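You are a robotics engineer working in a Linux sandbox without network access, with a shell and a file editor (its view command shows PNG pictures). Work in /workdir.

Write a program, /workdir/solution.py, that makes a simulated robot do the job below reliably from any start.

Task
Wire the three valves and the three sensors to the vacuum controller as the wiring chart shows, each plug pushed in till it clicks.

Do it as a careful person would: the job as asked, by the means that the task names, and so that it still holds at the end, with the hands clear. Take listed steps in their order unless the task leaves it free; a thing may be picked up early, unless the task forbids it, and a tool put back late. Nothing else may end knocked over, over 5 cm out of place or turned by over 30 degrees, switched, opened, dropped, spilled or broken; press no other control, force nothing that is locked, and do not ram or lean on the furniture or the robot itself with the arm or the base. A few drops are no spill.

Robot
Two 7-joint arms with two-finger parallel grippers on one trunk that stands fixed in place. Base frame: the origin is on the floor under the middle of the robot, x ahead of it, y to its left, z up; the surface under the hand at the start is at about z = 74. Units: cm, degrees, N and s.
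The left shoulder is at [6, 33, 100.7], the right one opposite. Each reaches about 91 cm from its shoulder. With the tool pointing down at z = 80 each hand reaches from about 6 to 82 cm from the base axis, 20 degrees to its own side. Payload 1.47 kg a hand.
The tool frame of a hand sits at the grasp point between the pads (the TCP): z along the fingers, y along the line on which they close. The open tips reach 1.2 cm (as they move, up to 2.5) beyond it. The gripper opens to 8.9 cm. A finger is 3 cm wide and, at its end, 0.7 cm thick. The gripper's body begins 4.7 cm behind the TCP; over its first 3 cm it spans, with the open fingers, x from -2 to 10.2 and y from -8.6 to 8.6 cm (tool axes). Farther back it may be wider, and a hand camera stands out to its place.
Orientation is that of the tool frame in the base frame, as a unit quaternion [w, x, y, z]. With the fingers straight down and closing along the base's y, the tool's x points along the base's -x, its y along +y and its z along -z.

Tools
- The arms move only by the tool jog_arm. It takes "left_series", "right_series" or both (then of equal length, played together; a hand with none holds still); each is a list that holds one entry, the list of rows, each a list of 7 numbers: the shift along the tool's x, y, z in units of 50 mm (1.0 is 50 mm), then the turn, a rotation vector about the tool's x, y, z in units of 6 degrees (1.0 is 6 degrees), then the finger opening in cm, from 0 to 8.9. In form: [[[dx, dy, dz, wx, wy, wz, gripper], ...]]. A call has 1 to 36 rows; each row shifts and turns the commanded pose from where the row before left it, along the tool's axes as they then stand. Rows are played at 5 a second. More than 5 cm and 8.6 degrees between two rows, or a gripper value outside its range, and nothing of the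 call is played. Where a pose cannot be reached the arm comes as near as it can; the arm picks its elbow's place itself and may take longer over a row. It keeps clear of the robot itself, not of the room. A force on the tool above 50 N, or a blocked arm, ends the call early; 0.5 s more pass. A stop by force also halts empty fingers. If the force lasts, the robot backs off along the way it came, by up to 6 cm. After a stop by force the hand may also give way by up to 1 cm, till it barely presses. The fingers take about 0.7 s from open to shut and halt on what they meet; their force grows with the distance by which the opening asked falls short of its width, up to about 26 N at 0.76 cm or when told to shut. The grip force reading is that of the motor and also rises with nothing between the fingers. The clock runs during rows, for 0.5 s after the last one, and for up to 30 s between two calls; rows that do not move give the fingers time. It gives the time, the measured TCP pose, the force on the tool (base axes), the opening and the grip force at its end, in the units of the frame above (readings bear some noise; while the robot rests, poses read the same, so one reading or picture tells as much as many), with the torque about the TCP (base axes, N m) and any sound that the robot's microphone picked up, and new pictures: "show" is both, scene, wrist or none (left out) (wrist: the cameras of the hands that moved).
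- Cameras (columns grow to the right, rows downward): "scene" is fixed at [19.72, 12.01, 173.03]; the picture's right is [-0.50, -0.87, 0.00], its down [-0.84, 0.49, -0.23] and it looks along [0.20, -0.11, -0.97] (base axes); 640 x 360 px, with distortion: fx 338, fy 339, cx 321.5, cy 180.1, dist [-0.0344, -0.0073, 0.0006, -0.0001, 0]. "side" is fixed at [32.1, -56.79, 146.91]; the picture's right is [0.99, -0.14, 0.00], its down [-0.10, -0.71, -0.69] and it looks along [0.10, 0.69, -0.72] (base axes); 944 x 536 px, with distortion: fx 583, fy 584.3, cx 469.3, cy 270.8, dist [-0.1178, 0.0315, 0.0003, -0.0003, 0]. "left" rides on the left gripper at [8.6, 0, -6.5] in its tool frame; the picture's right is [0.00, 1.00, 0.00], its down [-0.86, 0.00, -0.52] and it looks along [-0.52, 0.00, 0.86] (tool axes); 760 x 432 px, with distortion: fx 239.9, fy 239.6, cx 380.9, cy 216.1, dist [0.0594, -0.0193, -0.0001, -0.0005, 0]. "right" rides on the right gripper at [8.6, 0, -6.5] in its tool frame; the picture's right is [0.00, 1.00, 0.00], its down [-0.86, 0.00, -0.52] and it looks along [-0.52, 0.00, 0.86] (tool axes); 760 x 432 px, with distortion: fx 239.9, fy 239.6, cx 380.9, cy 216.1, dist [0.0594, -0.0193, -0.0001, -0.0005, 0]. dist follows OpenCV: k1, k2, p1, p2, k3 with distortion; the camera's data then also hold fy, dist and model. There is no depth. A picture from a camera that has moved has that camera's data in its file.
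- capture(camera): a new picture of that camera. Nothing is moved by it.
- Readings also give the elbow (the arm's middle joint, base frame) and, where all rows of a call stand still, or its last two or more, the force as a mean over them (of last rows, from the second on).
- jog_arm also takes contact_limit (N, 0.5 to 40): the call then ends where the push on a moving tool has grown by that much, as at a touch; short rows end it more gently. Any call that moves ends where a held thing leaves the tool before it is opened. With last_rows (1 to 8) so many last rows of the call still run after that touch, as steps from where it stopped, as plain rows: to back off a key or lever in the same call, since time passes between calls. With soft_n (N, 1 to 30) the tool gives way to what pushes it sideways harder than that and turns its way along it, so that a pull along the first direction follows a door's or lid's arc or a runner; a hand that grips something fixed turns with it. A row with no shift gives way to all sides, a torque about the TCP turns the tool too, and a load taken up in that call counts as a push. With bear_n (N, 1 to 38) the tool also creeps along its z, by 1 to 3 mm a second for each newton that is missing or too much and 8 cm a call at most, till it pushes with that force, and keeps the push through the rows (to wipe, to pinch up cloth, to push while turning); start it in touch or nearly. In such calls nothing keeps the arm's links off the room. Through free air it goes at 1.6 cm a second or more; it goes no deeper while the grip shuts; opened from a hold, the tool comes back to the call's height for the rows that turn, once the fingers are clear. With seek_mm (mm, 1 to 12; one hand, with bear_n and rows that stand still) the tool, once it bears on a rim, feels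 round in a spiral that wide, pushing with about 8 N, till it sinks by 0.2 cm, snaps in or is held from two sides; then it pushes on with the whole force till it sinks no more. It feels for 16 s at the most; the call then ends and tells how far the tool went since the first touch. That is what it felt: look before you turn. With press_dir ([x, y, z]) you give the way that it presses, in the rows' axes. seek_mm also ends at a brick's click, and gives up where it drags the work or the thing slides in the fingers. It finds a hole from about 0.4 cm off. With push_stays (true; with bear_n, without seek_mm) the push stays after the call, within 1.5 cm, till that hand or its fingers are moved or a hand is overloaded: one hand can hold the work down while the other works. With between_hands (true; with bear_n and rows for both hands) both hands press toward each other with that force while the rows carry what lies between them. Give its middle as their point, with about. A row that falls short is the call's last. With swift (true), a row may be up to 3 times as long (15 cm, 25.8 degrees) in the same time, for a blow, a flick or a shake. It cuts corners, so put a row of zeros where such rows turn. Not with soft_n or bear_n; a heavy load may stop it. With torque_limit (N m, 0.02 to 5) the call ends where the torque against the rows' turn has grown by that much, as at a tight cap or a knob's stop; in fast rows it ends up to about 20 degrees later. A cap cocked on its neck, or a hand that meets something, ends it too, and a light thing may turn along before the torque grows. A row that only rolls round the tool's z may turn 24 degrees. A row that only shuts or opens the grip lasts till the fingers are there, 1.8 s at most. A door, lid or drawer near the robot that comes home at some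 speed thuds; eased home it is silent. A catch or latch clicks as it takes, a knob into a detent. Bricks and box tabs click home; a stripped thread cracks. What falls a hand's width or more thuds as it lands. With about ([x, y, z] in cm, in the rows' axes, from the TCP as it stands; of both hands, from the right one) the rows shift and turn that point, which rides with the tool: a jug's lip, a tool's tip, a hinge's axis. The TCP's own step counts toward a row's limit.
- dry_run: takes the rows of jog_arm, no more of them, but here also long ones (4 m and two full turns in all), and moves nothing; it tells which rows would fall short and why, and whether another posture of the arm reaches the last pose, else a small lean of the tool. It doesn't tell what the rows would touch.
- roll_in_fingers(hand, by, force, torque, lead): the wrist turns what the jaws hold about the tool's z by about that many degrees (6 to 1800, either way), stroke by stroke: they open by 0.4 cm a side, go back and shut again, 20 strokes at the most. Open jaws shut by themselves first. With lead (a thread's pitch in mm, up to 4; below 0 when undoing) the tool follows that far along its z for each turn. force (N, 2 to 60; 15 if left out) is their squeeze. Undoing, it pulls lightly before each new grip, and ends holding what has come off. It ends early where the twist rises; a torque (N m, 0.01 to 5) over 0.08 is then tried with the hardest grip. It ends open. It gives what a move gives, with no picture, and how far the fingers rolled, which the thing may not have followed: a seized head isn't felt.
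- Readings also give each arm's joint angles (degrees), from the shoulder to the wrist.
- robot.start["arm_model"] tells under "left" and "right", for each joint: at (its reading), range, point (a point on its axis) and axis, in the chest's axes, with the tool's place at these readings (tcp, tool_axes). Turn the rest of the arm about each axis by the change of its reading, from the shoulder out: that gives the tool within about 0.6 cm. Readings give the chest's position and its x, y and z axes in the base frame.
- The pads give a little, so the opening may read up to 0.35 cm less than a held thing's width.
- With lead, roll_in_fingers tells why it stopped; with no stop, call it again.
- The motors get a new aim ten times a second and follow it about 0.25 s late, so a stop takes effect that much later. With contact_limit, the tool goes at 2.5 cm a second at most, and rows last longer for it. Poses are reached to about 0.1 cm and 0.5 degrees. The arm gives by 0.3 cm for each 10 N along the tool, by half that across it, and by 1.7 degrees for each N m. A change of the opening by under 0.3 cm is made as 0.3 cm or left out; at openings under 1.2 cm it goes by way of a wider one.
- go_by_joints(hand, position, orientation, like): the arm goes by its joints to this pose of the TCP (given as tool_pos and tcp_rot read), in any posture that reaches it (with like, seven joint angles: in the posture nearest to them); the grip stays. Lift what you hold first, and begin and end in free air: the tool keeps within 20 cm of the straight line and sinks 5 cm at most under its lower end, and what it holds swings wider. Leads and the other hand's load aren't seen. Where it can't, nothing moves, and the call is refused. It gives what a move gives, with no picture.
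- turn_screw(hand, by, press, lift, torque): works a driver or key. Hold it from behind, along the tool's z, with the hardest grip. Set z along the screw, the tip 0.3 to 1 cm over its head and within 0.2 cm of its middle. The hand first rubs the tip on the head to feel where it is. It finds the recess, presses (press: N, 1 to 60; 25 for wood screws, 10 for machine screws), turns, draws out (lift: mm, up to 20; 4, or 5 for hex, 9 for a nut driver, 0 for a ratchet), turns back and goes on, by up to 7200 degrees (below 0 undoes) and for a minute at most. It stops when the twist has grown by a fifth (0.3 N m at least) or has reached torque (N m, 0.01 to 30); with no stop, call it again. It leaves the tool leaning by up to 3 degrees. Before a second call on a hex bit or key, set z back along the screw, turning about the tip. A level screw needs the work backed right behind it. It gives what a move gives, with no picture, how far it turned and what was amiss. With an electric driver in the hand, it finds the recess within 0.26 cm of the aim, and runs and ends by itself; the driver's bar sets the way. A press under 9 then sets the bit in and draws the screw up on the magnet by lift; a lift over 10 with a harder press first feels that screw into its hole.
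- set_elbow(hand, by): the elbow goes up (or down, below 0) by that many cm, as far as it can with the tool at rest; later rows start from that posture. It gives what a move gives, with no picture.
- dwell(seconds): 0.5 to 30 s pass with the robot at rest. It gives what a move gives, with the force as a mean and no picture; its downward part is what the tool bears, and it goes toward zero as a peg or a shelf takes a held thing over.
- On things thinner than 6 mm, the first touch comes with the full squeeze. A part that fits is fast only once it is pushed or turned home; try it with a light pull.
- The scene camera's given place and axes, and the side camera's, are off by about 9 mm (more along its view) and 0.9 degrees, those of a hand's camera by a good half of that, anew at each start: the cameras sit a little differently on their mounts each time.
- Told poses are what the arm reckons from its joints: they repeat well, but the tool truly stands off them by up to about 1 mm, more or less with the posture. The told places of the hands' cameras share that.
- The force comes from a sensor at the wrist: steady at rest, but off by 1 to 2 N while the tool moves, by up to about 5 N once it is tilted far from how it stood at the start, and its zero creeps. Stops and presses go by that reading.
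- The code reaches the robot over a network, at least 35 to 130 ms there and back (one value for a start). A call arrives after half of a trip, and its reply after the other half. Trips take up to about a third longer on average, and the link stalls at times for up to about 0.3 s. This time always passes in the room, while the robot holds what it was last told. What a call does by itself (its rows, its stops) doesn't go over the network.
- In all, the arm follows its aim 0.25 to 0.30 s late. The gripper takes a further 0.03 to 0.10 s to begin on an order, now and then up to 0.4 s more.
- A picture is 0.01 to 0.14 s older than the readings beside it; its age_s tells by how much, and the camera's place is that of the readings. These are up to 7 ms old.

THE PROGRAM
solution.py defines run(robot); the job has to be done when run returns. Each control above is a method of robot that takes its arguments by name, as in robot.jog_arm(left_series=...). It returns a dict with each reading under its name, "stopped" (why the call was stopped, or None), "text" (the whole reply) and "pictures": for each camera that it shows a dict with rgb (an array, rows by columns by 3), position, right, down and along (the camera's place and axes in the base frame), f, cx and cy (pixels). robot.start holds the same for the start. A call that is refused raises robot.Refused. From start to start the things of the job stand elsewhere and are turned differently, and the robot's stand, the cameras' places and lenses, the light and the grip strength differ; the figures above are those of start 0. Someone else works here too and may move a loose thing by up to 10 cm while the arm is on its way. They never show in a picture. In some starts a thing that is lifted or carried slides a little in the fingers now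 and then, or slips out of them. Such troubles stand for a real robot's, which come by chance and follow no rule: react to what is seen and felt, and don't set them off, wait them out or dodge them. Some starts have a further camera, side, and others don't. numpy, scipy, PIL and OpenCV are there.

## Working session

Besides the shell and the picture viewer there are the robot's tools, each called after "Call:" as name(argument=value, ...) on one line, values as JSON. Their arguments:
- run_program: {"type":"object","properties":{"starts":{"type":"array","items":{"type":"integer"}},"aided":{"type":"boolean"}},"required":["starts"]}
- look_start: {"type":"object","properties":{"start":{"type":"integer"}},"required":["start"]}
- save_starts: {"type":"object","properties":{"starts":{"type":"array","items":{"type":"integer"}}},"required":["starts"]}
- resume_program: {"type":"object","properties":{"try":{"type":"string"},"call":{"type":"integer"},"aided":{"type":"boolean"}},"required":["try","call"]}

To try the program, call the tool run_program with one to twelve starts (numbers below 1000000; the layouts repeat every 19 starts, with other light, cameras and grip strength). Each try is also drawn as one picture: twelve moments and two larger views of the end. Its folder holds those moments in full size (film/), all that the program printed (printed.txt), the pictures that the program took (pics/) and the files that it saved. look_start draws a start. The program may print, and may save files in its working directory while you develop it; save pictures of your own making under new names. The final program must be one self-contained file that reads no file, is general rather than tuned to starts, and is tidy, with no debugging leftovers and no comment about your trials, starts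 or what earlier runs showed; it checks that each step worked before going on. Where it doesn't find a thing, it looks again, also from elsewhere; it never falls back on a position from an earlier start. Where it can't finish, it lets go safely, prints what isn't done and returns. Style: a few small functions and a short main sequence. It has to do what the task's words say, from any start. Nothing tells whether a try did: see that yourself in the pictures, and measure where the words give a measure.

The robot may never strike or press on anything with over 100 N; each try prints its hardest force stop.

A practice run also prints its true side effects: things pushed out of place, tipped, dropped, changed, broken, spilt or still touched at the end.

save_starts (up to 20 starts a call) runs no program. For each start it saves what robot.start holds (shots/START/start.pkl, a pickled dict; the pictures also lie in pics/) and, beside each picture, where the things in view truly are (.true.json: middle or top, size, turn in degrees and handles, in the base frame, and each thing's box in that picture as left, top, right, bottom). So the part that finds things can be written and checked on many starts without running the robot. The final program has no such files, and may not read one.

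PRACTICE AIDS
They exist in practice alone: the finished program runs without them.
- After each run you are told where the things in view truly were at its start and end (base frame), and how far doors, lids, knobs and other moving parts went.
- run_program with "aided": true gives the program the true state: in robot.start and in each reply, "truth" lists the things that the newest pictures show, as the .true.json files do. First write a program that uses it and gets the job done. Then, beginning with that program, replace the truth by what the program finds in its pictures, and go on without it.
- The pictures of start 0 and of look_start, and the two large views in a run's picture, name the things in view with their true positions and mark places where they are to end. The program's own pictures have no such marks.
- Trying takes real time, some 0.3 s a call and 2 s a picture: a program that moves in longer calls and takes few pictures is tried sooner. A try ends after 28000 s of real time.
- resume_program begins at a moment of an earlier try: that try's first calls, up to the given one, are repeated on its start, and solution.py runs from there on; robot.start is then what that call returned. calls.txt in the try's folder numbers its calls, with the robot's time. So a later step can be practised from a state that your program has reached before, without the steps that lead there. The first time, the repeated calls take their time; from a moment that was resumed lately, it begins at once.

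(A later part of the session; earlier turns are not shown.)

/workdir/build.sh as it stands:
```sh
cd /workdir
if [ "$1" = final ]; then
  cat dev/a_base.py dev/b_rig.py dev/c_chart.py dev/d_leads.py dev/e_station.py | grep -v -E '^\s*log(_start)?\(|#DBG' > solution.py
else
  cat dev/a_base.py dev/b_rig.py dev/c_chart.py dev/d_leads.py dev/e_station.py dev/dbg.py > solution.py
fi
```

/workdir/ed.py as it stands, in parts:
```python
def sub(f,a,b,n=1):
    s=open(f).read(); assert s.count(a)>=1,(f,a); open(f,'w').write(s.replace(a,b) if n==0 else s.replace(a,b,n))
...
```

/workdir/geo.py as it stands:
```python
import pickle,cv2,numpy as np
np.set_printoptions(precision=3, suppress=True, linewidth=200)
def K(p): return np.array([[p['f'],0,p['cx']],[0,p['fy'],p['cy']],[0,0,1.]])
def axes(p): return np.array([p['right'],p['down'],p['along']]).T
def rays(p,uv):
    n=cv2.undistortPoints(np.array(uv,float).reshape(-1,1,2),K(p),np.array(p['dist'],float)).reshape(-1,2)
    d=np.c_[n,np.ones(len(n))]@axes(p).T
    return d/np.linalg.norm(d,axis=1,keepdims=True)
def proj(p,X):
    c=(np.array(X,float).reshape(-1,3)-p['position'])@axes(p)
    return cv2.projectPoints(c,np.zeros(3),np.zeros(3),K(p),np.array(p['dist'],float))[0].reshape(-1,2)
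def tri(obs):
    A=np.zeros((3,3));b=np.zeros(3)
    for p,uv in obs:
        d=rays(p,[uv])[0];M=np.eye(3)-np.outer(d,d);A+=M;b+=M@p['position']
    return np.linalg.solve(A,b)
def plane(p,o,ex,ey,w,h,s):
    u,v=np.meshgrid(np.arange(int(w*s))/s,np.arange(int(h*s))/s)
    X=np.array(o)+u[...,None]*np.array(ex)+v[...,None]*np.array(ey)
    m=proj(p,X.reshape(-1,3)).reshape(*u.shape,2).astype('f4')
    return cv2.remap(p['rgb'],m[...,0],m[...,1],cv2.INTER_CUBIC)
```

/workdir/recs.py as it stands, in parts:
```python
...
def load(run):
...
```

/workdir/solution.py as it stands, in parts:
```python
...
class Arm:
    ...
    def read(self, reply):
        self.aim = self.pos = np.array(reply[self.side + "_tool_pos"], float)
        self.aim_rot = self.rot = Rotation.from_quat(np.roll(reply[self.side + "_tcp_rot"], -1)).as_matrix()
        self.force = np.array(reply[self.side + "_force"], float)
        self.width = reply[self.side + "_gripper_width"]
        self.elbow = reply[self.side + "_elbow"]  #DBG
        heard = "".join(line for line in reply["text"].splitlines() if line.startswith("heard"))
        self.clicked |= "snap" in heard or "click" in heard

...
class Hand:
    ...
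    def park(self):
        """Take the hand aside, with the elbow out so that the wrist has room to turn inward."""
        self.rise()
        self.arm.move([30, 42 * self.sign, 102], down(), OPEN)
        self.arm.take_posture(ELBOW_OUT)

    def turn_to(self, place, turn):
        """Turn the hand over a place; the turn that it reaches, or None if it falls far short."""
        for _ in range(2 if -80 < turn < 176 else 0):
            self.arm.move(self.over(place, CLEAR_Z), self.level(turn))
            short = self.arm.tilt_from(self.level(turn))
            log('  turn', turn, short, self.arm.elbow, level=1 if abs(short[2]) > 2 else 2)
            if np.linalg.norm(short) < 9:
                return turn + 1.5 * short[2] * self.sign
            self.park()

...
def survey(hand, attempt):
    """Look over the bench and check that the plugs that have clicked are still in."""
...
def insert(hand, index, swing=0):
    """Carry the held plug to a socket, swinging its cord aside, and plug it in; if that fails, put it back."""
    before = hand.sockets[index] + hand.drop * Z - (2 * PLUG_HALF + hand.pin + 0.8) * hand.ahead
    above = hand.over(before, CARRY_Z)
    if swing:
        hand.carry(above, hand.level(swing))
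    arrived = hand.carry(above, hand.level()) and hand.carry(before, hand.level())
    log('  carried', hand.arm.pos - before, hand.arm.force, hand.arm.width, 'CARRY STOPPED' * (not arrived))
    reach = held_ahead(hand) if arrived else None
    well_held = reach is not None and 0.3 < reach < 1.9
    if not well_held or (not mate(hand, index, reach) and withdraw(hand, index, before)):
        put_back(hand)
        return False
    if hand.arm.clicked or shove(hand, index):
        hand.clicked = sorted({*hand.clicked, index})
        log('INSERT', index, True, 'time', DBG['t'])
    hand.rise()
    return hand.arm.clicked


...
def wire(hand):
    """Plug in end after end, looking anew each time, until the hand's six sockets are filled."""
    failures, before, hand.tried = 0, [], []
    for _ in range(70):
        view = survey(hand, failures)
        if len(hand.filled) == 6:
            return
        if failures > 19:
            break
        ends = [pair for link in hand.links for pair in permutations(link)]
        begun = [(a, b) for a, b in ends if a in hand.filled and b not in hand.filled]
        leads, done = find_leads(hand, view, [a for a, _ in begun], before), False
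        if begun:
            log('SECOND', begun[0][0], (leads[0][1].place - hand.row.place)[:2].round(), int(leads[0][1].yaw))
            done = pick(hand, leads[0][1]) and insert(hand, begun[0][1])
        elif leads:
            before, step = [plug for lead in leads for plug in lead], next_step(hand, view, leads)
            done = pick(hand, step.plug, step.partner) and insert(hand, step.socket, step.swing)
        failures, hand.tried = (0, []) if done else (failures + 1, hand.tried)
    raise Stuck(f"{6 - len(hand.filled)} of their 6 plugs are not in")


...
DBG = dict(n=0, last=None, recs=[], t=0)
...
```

```bash
cd /workdir; awk '$1+0>=355 || $2+0>=355' runs/033_start71/log.txt | head -90 | cut -c1-300; sed -n 365,400p runs/033_start71/calls.txt | cut -c1-300
```

```text
# 356      p [-1.22 -0.05  0.02] [ 0.   0.2 -0.2] [-0.11  0.46  0.23] 1.27 False
# 357      p [-1.08  0.01 -0.05] [-1.3  0.7 -0.6] [ 0.11 -0.34 -0.12] 1.27 False
# 358      p [-0.97  0.02 -0.03] [-5.5 -0.2  1.6] [ 0.    0.   -0.12] 1.27 False
# 359      p [-0.7   0.03 -0.03] [-4.1 -0.2  0.3] [-0.11  0.11 -0.12] 1.27 False
# 360      p [-0.59  0.04 -0.01] [-7.7 -0.5  1.8] [-0.11  0.34 -0.12] 1.27 False
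# 361      p [-0.54  0.    0.  ] [-10.5  -0.9   1.3] [0.   0.34 0.45] 1.27 False
# 362      p [-0.46  0.01  0.  ] [-13.2  -0.5   1.5] [-0.11  0.23 -0.  ] 1.27 False
# 363      p [-0.37  0.01  0.02] [-17.4  -0.7   2.2] [-0.11  0.46 -0.  ] 1.27 False
# 364       > heard: snap
# 364      p [ 0.04  0.01 -0.01] [-12.3   0.1  -1.9] [0.   0.23 0.11] 1.27 True
  364   press True [ 0.04  0.01 -0.01] [-12.3   0.1  -1.9] peak 17.40
  365 INSERT 8 True time 698.40
  369 [039_survey] survey 0 (6 7 8 9 10) [0.96 0.96 0.97 0.97 0.96] 
# 369    plug score 2.17 ([ 52.14 -30.23  74.63] -70.00)
  369   plugs 1 1 (([-10.92 -26.12] -67)) 
  369   pairs ((0 1)) [1.98] margin 97.02
# 369 
  369 SECOND 8 [-11. -26.] -67
# 371    plug score 2.35 ([ 52.25 -30.13  74.63] -70.00)
  371 [040_hover] hover [-10.93 -26.  ] -66 crowding [0.  0.3 0.3] pin 0.00
# 372   turn 66.20 [-0.09 -0.35 -0.43] (10.48 -33.08 130.09)
# 376       stop: stopped in row 12 (right hand): the force on the tool changed by as much as was asked; the commanded pose now lies on th
# 376       > stopped in row 12 (right hand): the force on the tool changed by as much as was asked; the commanded pose now lies on the row's line, as far along as the tool got
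  376   pinch [0.03 0.12 0.03] [-0.4 -0.4  0.5] 
  377   width 1.25 [-0.4  0.   0.3]
  380   carried [-0.04  0.19  3.43] [-0.4  0.1  0.3] 1.25 
  381 [041_hand] inhand -0.74 2.04 2.78 1.25
# 385      p [-1.78  0.24  0.07] [0.1 0.1 0.1] [-1.15 -0.23 -0.58] 1.25 False
# 386      p [-1.52  0.37  0.  ] [-2.4  0.5  0.5] [-0.92  0.57 -0.58] 1.25 False
# 387      p [-1.52  0.37  0.  ] [-2.5  0.6  0.5] [-0.92  0.46 -0.58] 1.25 False
# 388      p [-1.52  0.39 -0.01] [-8.1 -0.4  2.7] [-1.03  0.46 -0.81] 1.25 False
# 389      p [-1.52  0.39 -0.01] [-7.9 -0.6  2.4] [-1.03  0.34 -0.81] 1.25 False
# 390      p [-1.52  0.4  -0.01] [-13.2  -2.    3.6] [-1.15  0.46 -0.81] 1.25 False
# 391      p [-1.52  0.39 -0.01] [-13.   -2.1   3.4] [-1.26  0.46 -0.81] 1.25 False
# 392      p [-1.52  0.41 -0.01] [-14.5  -2.9   1.7] [-0.92  0.34 -1.15] 1.25 False
# 393      p [-1.52  0.42 -0.01] [-14.9  -2.9   1.9] [-0.92  0.34 -1.15] 1.25 False
# 394      p [-1.52  0.44 -0.01] [-19.9  -3.5   1.6] [-1.26  0.46 -1.03] 1.25 False
  394   press False [-1.52  0.44 -0.01] [-19.9  -3.5   1.6] peak 19.89
  397   SEEK [-1.83  0.2   0.03] [-0.8  0.  -0.6] [-1.15  0.   -1.03] False
# 398      p [-1.83  0.2   0.03] [-0.3  0.5 -0.2] [-1.15  0.   -1.03] 1.25 False
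# 399      p [-1.52  0.43 -0.06] [-3.4  0.   0.8] [-1.15  0.34 -0.58] 1.25 False
# 400      p [-1.52  0.43 -0.06] [-3.3 -0.1  0.7] [-1.15  0.34 -0.58] 1.25 False
# 401      p [-1.52  0.44 -0.07] [-8.3 -0.5  1.7] [-1.03  0.34 -0.69] 1.25 False
# 402      p [-1.52  0.44 -0.07] [-8.8 -0.4  1.9] [-1.03  0.34 -0.69] 1.25 False
# 403      p [-1.53  0.46 -0.08] [-11.1  -2.    1.5] [-1.15  0.23 -0.92] 1.25 False
# 404      p [-1.53  0.46 -0.08] [-11.3  -2.    1.5] [-1.15  0.23 -0.92] 1.25 False
# 405      p [-1.51  0.48 -0.06] [-16.7  -3.    2.8] [-1.15  0.57 -1.03] 1.25 False
# 406      p [-1.51  0.48 -0.06] [-16.6  -3.1   3. ] [-1.15  0.57 -1.03] 1.25 False
# 407      p [-1.52  0.47 -0.07] [-19.4  -3.3   1.6] [-1.15  0.46 -0.92] 1.25 False
  407   press False [-1.52  0.47 -0.07] [-19.4  -3.3   1.6] peak 19.39
  409 [042_hand] inhand -0.78 2.24 3.02 1.25
  410   PUTBACK 1.25
  417 [043_survey] survey 1 (6 7 8 9 10) [0.95 0.97 0.96 0.97 0.97] 
# 417    plug score 2.27 ([ 52.64 -30.48  74.63] -70.00)
  417   plugs 1 1 (([-10.65 -26.22] -67)) 
  417   pairs ((0 1)) [2.28] margin 96.72
# 417 
  417 SECOND 8 [-11. -26.] -67
# 419    plug score 2.34 ([ 52.52 -30.23  74.63] -70.00)
  419 [044_hover] hover [-10.68 -26.1 ] -67 crowding [0.  0.3 0.3] pin 0.00
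  419   SHIFT grip [-0.4 -0.   0. ] move [-4.53 -1.47] spin -20 lift 0.70 cost 0.08
# 420   turn 67.01 [-0.06 -0.1  -0.03] (10.99 -32.80 130.00)
# 424       stop: stopped in row 11 (right hand): the force on the tool changed by as much as was asked; the commanded pose now lies on th
# 424       > stopped in row 11 (right hand): the force on the tool changed by as much as was asked; the commanded pose now lies on the row's line, as far along as the tool got
  424   pinch [ 0.04 -0.    0.03] [-0.4 -0.7 -0.1] 
  425   width 1.25 [-0.3 -0.7 -0.3]
  427   shifted [-4.6  -1.48 -0.06] (67.06 87.01) 19.83 1.25 [-0.3 -0.1 -0.3]
  432 [045_survey] survey 2 (6 7 8 9 10) [0.97 0.97 0.97 0.97 0.98] 
# 432    plug score 2.27 ([ 47.89 -31.23  74.63] -90.00)
  432   plugs 1 1 (([-15.21 -27.09] -87)) 
  432   pairs ((0 1)) [2.09] margin 96.91
# 432 
  432 SECOND 8 [-15. -27.] -87
# 434    plug score 2.33 ([ 47.96 -31.1   74.63] -90.00)
  434 [046_hover] hover [-15.19 -27.06] -89 crowding [0.  0.3 0.3] pin 0.00
# 435   turn 88.83 [-0.24  0.08  0.07] (7.10 -35.90 130.30)
# 439       stop: stopped in row 12 (right hand): the force on the tool changed by as much as was asked; the commanded pose now lies on th
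# 439       > stopped in row 12 (right hand): the force on the tool changed by as much as was asked; the commanded pose now lies on the row's line, as far along as the tool got
  439   pinch [0.05 0.03 0.03] [-0.4 -0.1  0.5] 
  440   width 1.25 [-0.5 -0.2  0.1]
  443   carried [-0.05  0.19  3.38] [-0.5 -0.6 -0.3] 1.25 
  444 [047_hand] inhand -0.72 2.06 2.78 1.25
# 448      p [-1.43  0.37  0.03] [-2.4 -1.5 -0.3] [-0.92 -0.11 -0.81] 1.25 False
# 449      p [-1.42  0.38  0.04] [-3.  -1.5  0.2] [-1.03  0.   -0.81] 1.25 False
# 450      p [-1.42  0.38  0.05] [-5.9 -2.3  1.2] [-1.03  0.23 -0.92] 1.25 False
# 451      p [-1.42  0.38  0.05] [-5.6 -2.3  1.1] [-1.03  0.23 -0.92] 1.25 False
# 452      p [-1.4   0.39  0.07] [-11.2  -3.    2.3] [-1.03  0.57 -1.03] 1.25 False
# 453      p [-1.4   0.4   0.07] [-11.5  -3.    2.3] [-1.03  0.57 -1.03] 1.25 False
# 454      p [-1.41  0.39  0.06] [-14.9  -3.3   2.4] [-1.37  0.35 -0.81] 1.25 False
# 455      p [-1.41  0.39  0.06] [-15.1  -3.2   2.6] [-1.37  0.35 -0.81] 1.25 False
365 698.4 s jog_arm
366 699.8 s jog_arm
367 707.2 s jog_arm
368 708.6 s jog_arm
369 709.0 s capture
370 711.5 s jog_arm
371 712.0 s capture
372 714.7 s jog_arm
373 715.9 s jog_arm
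374 721.3 s jog_arm
375 723.0 s jog_arm
376 726.0 s jog_arm
377 727.6 s jog_arm
378 731.2 s jog_arm
379 734.5 s jog_arm
380 735.8 s jog_arm
381 736.2 s capture
382 737.3 s jog_arm
383 738.1 s jog_arm
384 739.0 s jog_arm
385 739.9 s jog_arm
386 740.7 s jog_arm
387 741.5 s jog_arm
388 742.4 s jog_arm
389 743.2 s jog_arm
390 744.0 s jog_arm
391 744.8 s jog_arm
392 745.6 s jog_arm
393 746.4 s jog_arm
394 747.3 s jog_arm
395 748.5 s jog_arm
396 749.6 s jog_arm
397 762.2 s jog_arm
398 763.1 s jog_arm
399 763.9 s jog_arm
400 764.7 s jog_arm
```

```bash
cd /workdir; cp solution.py /tmp/solution_debug_033.py; cat > /tmp/exp.py <<'EOF'
import numpy as np
from scipy.spatial.transform import Rotation
def run(robot):
    print(robot.start['text'])
    r = robot.jog_arm(right_series=[[[0,0,0.12,0,0,0,0.0]]*8], contact_limit=5)
    print(r['text'])
    r = robot.dry_run(right_series=[[[0,0,0.12,0,0,0,0.0]]*4])
    print(r['text'])
    for j in robot.start.get('arm_model', {}).get('right', {}).get('joints', []): print(j)
EOF
cp /tmp/exp.py solution.py; python3 -c "
import pickle
s=pickle.load(open('shots/0/start.pkl','rb'))
print(s['arm_model']['right'])"
```

```text
{'at': [45.39, -8.94, -16.18, 112.17, -2.57, 76.26, -149.97], 'range': [[-175.0, 175.0], [-116.0, 118.0], [-175.0, 175.0], [-3.0, 181.0], [-175.0, 175.0], [-95.0, 178.0], [-175.0, 175.0]], 'point': [[6.0, -33.0, 0.0], [6.0, -33.0, 0.0], [2.8, -36.24, 28.94], [7.34, -33.72, 29.73], [37.92, -16.47, 29.22], [37.92, -16.47, 29.22], [44.53, -12.66, 19.54]], 'axis': [[0.0, 0.0, 1.0], [-0.7119, 0.7023, 0.0], [-0.1091, -0.1106, 0.9879], [-0.4903, 0.8705, 0.0433], [0.8419, 0.4859, -0.2346], [-0.5, 0.866, -0.0003], [0.0027, 0.0012, -1.0]], 'slides': [False, False, False, False, False, False, False], 'tcp': [44.57, -12.64, 4.56], 'tool_axes':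 [[-1.0, 0.0005, -0.0027], [0.0005, 1.0, 0.0012], [0.0027, 0.0012, -1.0]]}
```

Call:
resume_program(try="033_start71", call=379)

```text
start 71: the program ran to its end; ended at 737 s after 2 calls; force stops 0; side effects: vc blue lead2 b is still touched; picture: runs/034_start71/film.png
truly, at the start (base frame, cm): orange lead middle [46.7, -1.4, 74.3]; orange plug middle [55.0, 3.2, 74.6], turned 105.0 degrees; orange plug middle [56.2, -1.2, 74.6], turned 105.0 degrees; orange lead middle [47.1, 13.7, 74.3]; orange plug middle [56.5, 13.1, 74.6], turned 72.0 degrees; orange plug middle [55.1, 8.7, 74.6], turned 72.0 degrees; orange lead middle [47.3, 26.1, 74.3]; orange plug middle [56.6, 27.9, 74.6], turned 87.0 degrees; orange plug middle [56.3, 23.3, 74.6], turned 87.0 degrees; blue lead middle [46.3, -8.5, 74.3]; blue plug middle [55.6, -5.4, 74.6], turned 95.0 degrees; blue plug middle [55.9, -10.0, 74.6], turned 95.0 degrees; blue lead middle [40.7, -14.5, 74.3]; blue plug middle [50.1, -16.9, 74.6], turned 62.0 degrees; blue plug middle [48.0, -21.0, 74.6], turned 62.0 degrees; blue lead middle [43.4, -25.5, 74.3]
truly, at the end (base frame, cm): orange lead middle [53.2, 4.9, 76.3]; orange plug middle [61.8, 11.8, 77.6], turned 90.0 degrees; orange plug middle [61.8, -2.1, 77.6], turned 90.0 degrees; orange lead middle [53.0, 11.0, 75.9]; orange plug middle [61.8, 16.5, 77.6], turned 90.0 degrees; orange plug middle [61.7, 5.5, 77.6], turned 90.0 degrees; orange lead middle [54.1, 11.4, 76.8]; orange plug middle [61.7, 21.2, 77.7], turned 91.0 degrees; orange plug middle [61.7, 1.8, 77.6], turned 89.0 degrees; blue lead middle [53.8, -15.2, 76.5]; blue plug middle [61.9, -5.9, 77.6], turned 91.0 degrees; blue plug middle [61.9, -24.5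, 77.6], turned 90.0 degrees; blue lead middle [52.9, -14.7, 76.0]; blue plug middle [62.0, -9.7, 77.6], turned 90.0 degrees; blue plug middle [62.0, -19.8, 77.6], turned 90.0 degrees; blue lead middle [52.2, -20.6, 76.3]
time: 734.5
left_tool_pos: [29.92, 42.01, 101.97]
left_tcp_rot: [0.002, 0.001, 1.0, 0.0]
left_force: [0.1, 0.0, 0.0]
left_wrist_torque: [0.0, 0.01, -0.03]
left_gripper_width: 8.88
left_grasp_force: 0.1
left_joint angles: [-116.0, 81.8, 138.8, 139.9, -44.7, 111.6, -143.3]
left_elbow: [-3.3, 60.1, 108.78]
right_tool_pos: [58.27, -28.97, 83.98]
right_tcp_rot: [0.003, 0.005, 1.0, -0.005]
right_force: [-0.4, -0.5, -0.1]
right_wrist_torque: [0.09, -0.05, -0.01]
right_gripper_width: 1.25
right_grasp_force: 27.8
right_joint angles: [-170.9, -19.2, 175.2, 114.6, 1.3, 46.0, -175.7]
right_elbow: [20.41, -31.1, 126.69]
right joints allow a turn about the tool's z of: [360.0, 0.0]
chest position: [-0.01, 0.0, 100.7]
chest axes: [[1.0, 0.0, 0.0], [0.0, 1.0, 0.0], [0.0, 0.0, 1.0]]
time: 737.2
left_tool_pos: [29.91, 42.01, 101.97]
left_tcp_rot: [0.002, 0.001, 1.0, 0.0]
left_force: [0.1, -0.2, 0.0]
left_wrist_torque: [0.02, 0.0, -0.03]
left_gripper_width: 8.88
left_grasp_force: 0.1
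left_joint angles: [-116.0, 81.8, 138.8, 139.9, -44.7, 111.6, -143.3]
left_elbow: [-3.3, 60.1, 108.78]
right_tool_pos: [58.3, -29.0, 79.19]
right_tcp_rot: [0.002, 0.006, 1.0, -0.01]
right_force: [-0.1, -0.4, -0.2]
right_wrist_torque: [0.09, -0.01, -0.01]
right_gripper_width: 1.25
right_grasp_force: 27.7
right_joint angles: [-169.2, -24.6, 173.7, 115.7, 2.4, 39.7, -176.1]
right_elbow: [22.81, -30.41, 125.21]
right joints allow a turn about the tool's z of: [360.0, 0.0]
chest position: [-0.01, 0.0, 100.7]
chest axes: [[1.0, 0.0, 0.0], [0.0, 1.0, 0.0], [0.0, 0.0, 1.0]]
every row is in reach
```

```bash
cd /workdir; cp /tmp/solution_debug_033.py solution.py; for s in 71 72 64 66; do echo == $s; grep -E ' turn |carried|bench' runs/033_start$s/log.txt | cut -c1-120; done
```

```text
== 71
   23 bench 74.01 [-6.25 22.5  -3.55] 0.22 
#  32   turn -17.72 [-0.21  0.15 -0.23] (15.80 25.69 127.91)
   41   carried [0.02 0.01 0.01] [ 0.   0.1 -0.3] 1.27 
#  59   turn 28.33 [0.   0.   0.15] (16.18 24.00 127.21)
   67   carried [ 0.01 -0.04 -0.15] [ 0.  -0.3 -0.3] 1.25 
#  87   turn 14.72 [-0.23 -0.03 -0.02] (15.30 19.98 125.82)
   95   carried [ 0.06  0.06 -0.04] [ 0.   0.1 -0.6] 1.27 
  114   turn -39.12 [ 1.45  3.75 13.68] (22.92 21.71 122.40)
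# 118   turn -39.12 [0.25 0.03 0.21] (30.89 34.10 116.91)
  126   carried [-0.02 -0.01  0.05] [-0.1 -0.2 -0.2] 1.27 
# 144   turn -2.87 [ 0.11 -0.23 -0.11] (21.29 49.21 120.39)
  152   carried [-0.08  0.01  0.04] [-0.2  0.1 -0.2] 1.27 
# 170   turn 58.62 [ 0.11 -0.2   0.08] (19.90 44.70 124.29)
  178   carried [-0.01  0.01  0.01] [-0.4  0.  -0.3] 1.25 
  212 bench 73.98 [ -6.75 -16.    -3.55] 0.01 
# 221   turn 29.02 [ 0.14  0.08 -0.05] (10.59 -31.61 130.08)
  229   carried [ 0.03 -0.04 -0.02] [-0.6  0.2 -0.1] 1.27 
# 248   turn 72.32 [ 0.18 -0.14 -0.16] (9.40 -33.40 130.31)
  256   carried [0.1  0.05 0.06] [-0.1 -0.5 -0.1] 1.25 
# 276   turn -5.19 [0.1  0.23 0.08] (15.50 -21.72 126.49)
  285   carried [-0.04  0.   -0.05] [-0.5  0.  -0.4] 1.27 
# 303   turn 26.34 [0.16 0.2  0.22] (11.90 -26.18 129.10)
# 318   turn 97.55 [ 0.15 -0.17 -0.04] (8.79 -39.80 129.50)
  326   carried [ 0.03 -0.14 -0.11] [ 0.2 -0.3  0.2] 1.25 
# 345   turn 17.82 [ 0.1  -0.13  0.1 ] (10.98 -32.31 129.99)
  353   carried [0.01 0.02 0.02] [-0.2 -0.2 -0.4] 1.27 
# 372   turn 66.20 [-0.09 -0.35 -0.43] (10.48 -33.08 130.09)
  380   carried [-0.04  0.19  3.43] [-0.4  0.1  0.3] 1.25 
# 420   turn 67.01 [-0.06 -0.1  -0.03] (10.99 -32.80 130.00)
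# 435   turn 88.83 [-0.24  0.08  0.07] (7.10 -35.90 130.30)
  443   carried [-0.05  0.19  3.38] [-0.5 -0.6 -0.3] 1.25 
# 503   turn 43.25 [ 0.09 -0.4   0.04] (14.00 -29.70 129.20)
  511   carried [-0.09  0.27  3.9 ] [-0.5 -0.1 -0.3] 1.25 
# 551   turn 43.41 [ 0.17 -0.19  0.09] (14.30 -29.50 129.09)
# 566   turn 67.77 [-0.16 -0.03  0.05] (10.40 -33.10 130.12)
  574   carried [-0.03  0.25  4.53] [-0.3 -0.2 -0.4] 1.25 
== 72
   23 bench 73.99 [-7.5  25.75 -3.55] 0.01 
#  32   turn 8.12 [ 0.35 -0.09  0.25] (16.49 20.21 125.50)
   41   carried [-0.01  0.05 -0.06] [-0.2  0.1  0.1] 1.28 
#  58   turn 60.04 [ 0.16 -0.04  0.11] (15.30 19.40 125.49)
#  73   turn 84.07 [0.09 0.08 0.34] (11.40 20.31 127.09)
   81   carried [0.08 0.01 0.01] [-0.4  0.   0. ] 1.28 
#  99   turn 4.52 [-0.24  0.22 -0.06] (19.38 14.89 120.08)
  108   carried [-0.08 -0.03 -0.09] [0.  0.2 0. ] 1.28 
# 125   turn 10.00 [ 0.01 -0.11 -0.02] (12.91 18.61 125.81)
# 140   turn 49.72 [-0.37 -0.3  -0.19] (12.61 17.51 125.20)
  149   carried [-0.02 -0.01 -0.  ] [ 0.1  0.1 -0.1] 1.25 
# 167   turn -14.03 [ 0.    0.   -0.23] (11.00 27.79 129.60)
  175   carried [0.03 0.05 0.02] [ 0.3  0.2 -0.3] 1.28 
# 195   turn 45.22 [ 0.21  0.09 -0.05] (11.58 26.50 129.21)
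# 210   turn 106.24 [-0.16 -0.02  0.18] (9.90 31.51 130.21)
  218   carried [ 0.07 -0.03 -0.01] [ 0.6  0.4 -0.1] 1.25 
  253 bench 74.03 [ -7.5  -25.    -3.55] 0.00 
# 262   turn 7.76 [ 0.12  0.11 -0.02] (13.88 -37.61 129.00)
  271   carried [ 0.01  0.03 -0.01] [0.4 0.2 0.4] 1.28 
# 292   turn 51.85 [-0.1   0.05  0.03] (11.81 -32.69 129.87)
  300   carried [ 0.01 -0.07 -0.02] [0.1 0.1 0.2] 1.28 
# 319   turn -5.45 [-0.11 -0.12  0.07] (20.91 -37.28 126.10)
  328   carried [ 0.01 -0.01 -0.04] [ 0.4 -0.1 -0.2] 1.28 
# 345   turn 30.00 [-0.03 -0.11  0.23] (12.90 -32.90 129.60)
# 360   turn 95.51 [ 0.33  0.15 -0.2 ] (3.82 -27.79 129.88)
  368   carried [-0.06  0.01 -0.03] [0.4 0.5 0.7] 1.25 
# 387   turn 1.65 [-0.23  0.   -0.17] (11.21 -53.61 121.50)
  395   carried [-0.02  0.03 -0.01] [0.5 0.  0.8] 1.28 
# 414   turn 75.99 [-0.32 -0.04 -0.23] (9.51 -47.40 126.49)
  422   carried [-0.05  0.03  0.01] [0.1 0.3 0.4] 1.25 
== 64
   23 bench 74.02 [-6.27 16.59 -3.55] 0.22 
#  32   turn -0.09 [ 0.11 -0.11 -0.16] (8.71 29.21 130.09)
   41   carried [-0.07 -0.07 -0.02] [ 0.  -0.1 -0.3] 1.28 
#  57   turn 56.78 [ 0.21 -0.15  0.17] (10.89 32.31 130.09)
   65   carried [0.   0.04 0.01] [-0.1 -0.2 -0.2] 1.25 
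#  85   turn 8.65 [0.11 0.12 0.16] (15.72 34.90 128.79)
   93   carried [0.   0.   0.01] [-0.2 -0.3  0.3] 1.28 
# 111   turn -41.32 [ 0.28 -0.23  0.08] (22.70 42.20 123.59)
  119   carried [-0.05 -0.02  0.01] [ 0.1 -0.2  0. ] 1.25 
# 136   turn -14.09 [ 0.31 -0.27  0.17] (10.71 48.81 125.50)
  144   carried [-0.03  0.03 -0.05] [-0.3 -0.1  0.2] 1.28 
# 160   turn 64.03 [0.19 0.12 0.11] (11.19 39.72 129.19)
  168   carried [-0.13  0.08 -0.06] [-0.4  0.1  0.1] 1.25 
  206 bench 73.95 [ -7.5  -20.5   -3.55] 0.00 
# 215   turn -7.29 [-0.24  0.21 -0.31] (20.60 -15.01 119.41)
  224   carried [-0.07  0.04  0.13] [ 0.4 -0.7 -0.7] 1.28 
# 244   turn 9.18 [ 0.25  0.21 -0.12] (20.20 -15.29 120.01)
  252   carried [ 0.01  0.02 -0.04] [ 0.4 -0.8 -0.5] 1.25 
# 270   turn 3.58 [-0.   -0.11  0.02] (11.51 -22.28 127.88)
  280   carried [ 0.03  0.   -0.09] [ 0.9 -0.5 -0.1] 1.28 
# 301   turn 74.76 [-0.05 -0.25 -0.09] (11.40 -22.61 128.09)
  309   carried [-0.03 -0.05 -0.1 ] [ 0.7 -0.3 -0.4] 1.25 
# 330   turn 0.43 [-0.11  0.23  0.19] (16.82 -24.81 127.21)
  338   carried [-0.05  0.08  0.05] [ 0.5 -0.8 -0.5] 1.28 
# 359   turn 50.56 [-0.2  -0.41 -0.13] (15.00 -24.51 127.78)
  367   carried [ 0.03 -0.03 -0.06] [ 0.7 -0.6 -0.1] 1.28 
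== 66
   23 bench 74.06 [-6.25 21.25 -3.55] 0.04 
#  32   turn 12.70 [-0.33 -0.15 -0.18] (11.20 26.81 129.31)
   41   carried [ 0.01  0.07 -0.1 ] [-0.1 -0.3 -0.2] 1.28 
#  60   turn 56.35 [-0.1  -0.05 -0.04] (10.99 29.01 129.79)
   68   carried [-0.02 -0.01  0.02] [-0.1 -0.4 -0.5] 1.23 
#  86   turn 2.17 [-0.34 -0.24 -0.22] (12.31 23.59 128.20)
   94   carried [ 0.01 -0.01  0.05] [-0.2  0.2 -0.2] 1.28 
  112   turn -58.69 [ 2.71  3.64 23.87] (19.28 20.41 124.19)
# 116   turn -58.69 [ 0.09 -0.31  0.28] (29.62 33.12 118.80)
  124   carried [-0.02  0.01  0.06] [-0.5  0.3  0.1] 1.23 
# 142   turn -34.00 [ 0.33 -0.1  -0.08] (19.20 50.11 121.19)
  150   carried [ 0.05 -0.02  0.  ] [-0.7  0.   0.1] 1.28 
# 167   turn 55.07 [ 0.1   0.05 -0.14] (17.00 41.90 126.90)
  175   carried [0.06 0.01 0.07] [-1.  -0.1 -0.2] 1.23 
  208 bench 74.02 [ -6.25 -20.    -3.55] 0.12 
# 217   turn 4.63 [0.23 0.11 0.33] (12.71 -38.40 129.21)
  225   carried [-0.03  0.12  0.04] [-0.6 -0.4 -0.7] 1.28 
# 243   turn -59.72 [0.4  0.23 0.07] (25.10 -48.20 117.71)
  251   carried [-0.06 -0.01 -0.08] [-0.9 -0.4 -0.5] 1.28 
# 269   turn 10.31 [-0.02 -0.23 -0.07] (21.33 -48.62 120.91)
  278   carried [ 0.01 -0.01 -0.07] [-0.8 -0.1 -0.5] 1.28 
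# 299   turn 24.52 [-0.02 -0.11 -0.13] (18.70 -49.30 122.10)
  307   carried [0.07 0.06 0.03] [-0.7  0.2 -0.7] 1.28 
# 327   turn 35.51 [ 0.29 -0.21  0.29] (11.09 -53.10 122.02)
# 342   turn 43.70 [-0.02 -0.36 -0.04] (11.91 -48.88 125.20)
# 357   turn 35.16 [-0.14 -0.07 -0.06] (11.10 -49.48 124.88)
  365   carried [ 0.03  0.01 -0.03] [-1.2  0.1 -0.5] 1.28 
# 384   turn 65.08 [ 0.04 -0.16 -0.48] (7.51 -48.20 126.20)
  392   carried [ 0.02  0.1  -0.01] [-1.   0.3 -0.4] 1.23 
```

```bash
cd /workdir; cat lay.py | head -30; python3 lay.py 2>&1 | tail -25; cat ed.py; cat summ.py
```

```text
from geo import *
import json
ims=[]
for s in range(19):
    d=pickle.load(open(f'shots/{s}/start.pkl','rb'))
    T=json.load(open(f'shots/{s}/pics/000_scene.true.json'))['things']
    pl=[t for t in T if 'plug' in t['name']]
    c=np.array([t['centre'] for t in pl]); 
    print(s,'z',c[:,2].min(),c[:,2].max(),'x',c[:,0].min(),c[:,0].max(),'y',c[:,1].min(),c[:,1].max(),'yaw',[int(t['yaw']-90) for t in pl], 'tilt',set(t['tilt'] for t in pl))
    z=c[:,2].min()-.3
    a=plane(d['pictures']['left'],(62,48,z),(0,-1,0),(-1,0,0),42,44,7)
    b=plane(d['pictures']['right'],(62,6,z),(0,-1,0),(-1,0,0),42,44,7)
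    im=np.hstack([a,b])[:,:,::-1].copy(); cv2.putText(im,str(s),(5,25),0,1,(0,255,255),2); ims.append(im)
cv2.imwrite('v/z.png',np.vstack([np.hstack(ims[i:i+3]) for i in range(1,19,3)]))
0 z 74.6 74.6 x 38.6 48.1 y -10.9 33.7 yaw [-26, -27, 6, 8, -19, -19, -1, -1, -17, -17] tilt {90}
1 z 74.6 74.6 x 46.8 54.1 y -15.6 30.5 yaw [-3, -3, -37, -37, 3, 3, -18, -18, -11, -11] tilt {90}
2 z 74.6 74.6 x 40.1 47.7 y -19.0 23.1 yaw [7, 7, 15, 15, 8, 8, -5, -7, -30, -30] tilt {90}
3 z 74.6 74.6 x 47.2 52.6 y -16.0 27.5 yaw [1, 1, 22, 22, -28, -28, 13, 13, 2, 2] tilt {90}
4 z 74.6 74.7 x 32.1 40.2 y -26.6 20.3 yaw [21, 21, 16, 16, -32, -32, -7, -9, -166, -206] tilt {89, 90, 94}
5 z 74.6 74.6 x 40.1 44.4 y -19.8 23.5 yaw [8, 8, 12, 12, 0, 1, 14, 14, 11, 11] tilt {90}
6 z 74.6 74.7 x 38.2 48.9 y -11.7 36.9 yaw [32, 29, -2, -2, 24, 24, -28, -30, 6, 5] tilt {89, 90}
7 z 74.6 74.6 x 47.3 56.9 y -3.5 38.2 yaw [8, 8, 0, 0, -13, -13, 7, 7, -4, -4] tilt {90}
8 z 74.6 74.7 x 42.5 45.8 y -25.7 17.7 yaw [-11, -11, -20, -15, 25, 29, 21, 17, -20, -20] tilt {89, 90}
9 z 74.6 74.6 x 46.1 53.1 y -23.7 21.7 yaw [2, 2, 13, 13, -34, -34, -6, -6, -11, -11] tilt {90}
10 z 74.6 74.6 x 44.8 51.2 y -4.7 35.4 yaw [-30, -30, -14, -19, -5, -5, 7, 7, 12, 12] tilt {90}
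11 z 74.6 74.7 x 32.4 42.2 y -15.8 24.5 yaw [32, 32, 19, 19, -10, -10, -148, -184, -6, -6] tilt {90, 94}
12 z 74.6 74.7 x 35.2 44.8 y -16.1 26.3 yaw [1, 1, -31, -30, -119, -166, 23, 21, -18, -14] tilt {89, 90}
13 z 74.6 74.6 x 39.7 48.3 y -10.0 32.1 yaw [-3, -4, 3, 3, 11, 11, -18, -18, 10, 10] tilt {90}
14 z 74.6 74.6 x 48.0 56.6 y -21.0 27.9 yaw [15, 15, -18, -18, -3, -3, 5, 5, -28, -28] tilt {90}
15 z 74.6 74.6 x 46.8 57.8 y -23.7 10.4 yaw [5, 5, -19, -19, 7, 7, 5, 5, -7, -7] tilt {90}
16 z 74.6 74.8 x 31.6 37.7 y -20.5 24.2 yaw [-36, -36, -8, -6, 3, 3, 6, 6, -171, -209] tilt {89, 90, 95}
17 z 74.6 74.6 x 33.9 41.9 y -14.7 25.4 yaw [0, 0, -11, -11, 2, 2, -3, -3, -1, -1] tilt {90}
18 z 74.6 74.7 x 37.3 47.2 y -12.4 30.3 yaw [-5, -5, -8, -8, 25, 25, 2, 2, -4, -4] tilt {90}
def sub(f,a,b,n=1):
    s=open(f).read(); assert s.count(a)>=1,(f,a); open(f,'w').write(s.replace(a,b) if n==0 else s.replace(a,b,n))
def between(f,a,b,new):
    s=open(f).read(); i=s.index(a); j=s.index(b,i); open(f,'w').write(s[:i]+new+s[j:])
A,B,C,D,E=['/workdir/dev/%s.py'%n for n in ('a_base','b_rig','c_chart','d_leads','e_station')]
import sys,glob,re
run=sys.argv[1]; only=[a for a in sys.argv[2:] if a.isdigit()]
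for d in sorted(glob.glob('/workdir/runs/%s_start*'%run),key=lambda d:int(d.split('start')[-1])):
    if only and d.split('start')[-1] not in only: continue
    try: L=[l for l in open(d+'/log.txt') if not l.startswith('#')]
    except FileNotFoundError: continue
    ok=sum('INSERT' in l and 'True' in l for l in L)
    peaks=[float(l.split('peak')[1]) for l in L if 'peak' in l]
    sec=[re.sub(r'\s+',' ',l.split('SECOND')[1].strip()) for l in L if 'SECOND' in l]
    print('==',d.split('/')[-1],'ok',ok,'calls',L[-1].split()[0],'peak',max(peaks or [0]),'shifts',sum('SHIFT' in l for l in L), '| '+' | '.join(re.sub(r'(\d\.\d)\d',r'\1',x) for x in sec) if '-s' in sys.argv else '')
    for l in L:
        if re.search(r'FAIL|INJECT|STOPPED|SNAG|LOST|TOUCH|BAD|PUTBACK|SEEK|SHOVE|press False|NOTHING|WARN|chart None'+('|SHIFT|shifted' if '-v' in sys.argv else ''),l): print('  ',re.sub(r'\s+',' ',l.strip())[:110])
        m=re.search(r'margin (-?[\d.]+)',l)
        if m and float(m.group(1))<3: print('  ',l.strip()[:100])
```

```bash
cd /workdir; cp -r dev dev_033; cat > /tmp/e.py <<'EOF'
from ed import *
sub(A, '''        self.elbow = reply[self.side + "_elbow"]  #DBG
''', '''        self.elbow = reply[self.side + "_elbow"]  #DBG
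        self.joints = np.array(reply[self.side + "_joint angles"]).round()  #DBG
''')
sub(E, '''    for _ in range(70):
        view = survey(hand, failures)
''', '''    for _ in range(70):
        hand.park()
        view = survey(hand, failures)
''')
sub(E, "hand.arm.width, 'CARRY STOPPED' * (not arrived))", "hand.arm.width, hand.arm.joints, hand.arm.elbow, 'CARRY STOPPED' * (not arrived), 'WARN' * bool(np.linalg.norm(hand.arm.pos - before) > 0.3))")
sub(E, "short, self.arm.elbow, level", "short, self.arm.elbow, self.arm.joints, level")
EOF
PYTHONPATH=. python3 /tmp/e.py; sh build.sh; python3 -c "import ast;ast.parse(open('solution.py').read())"
```

```text
(no output)
```

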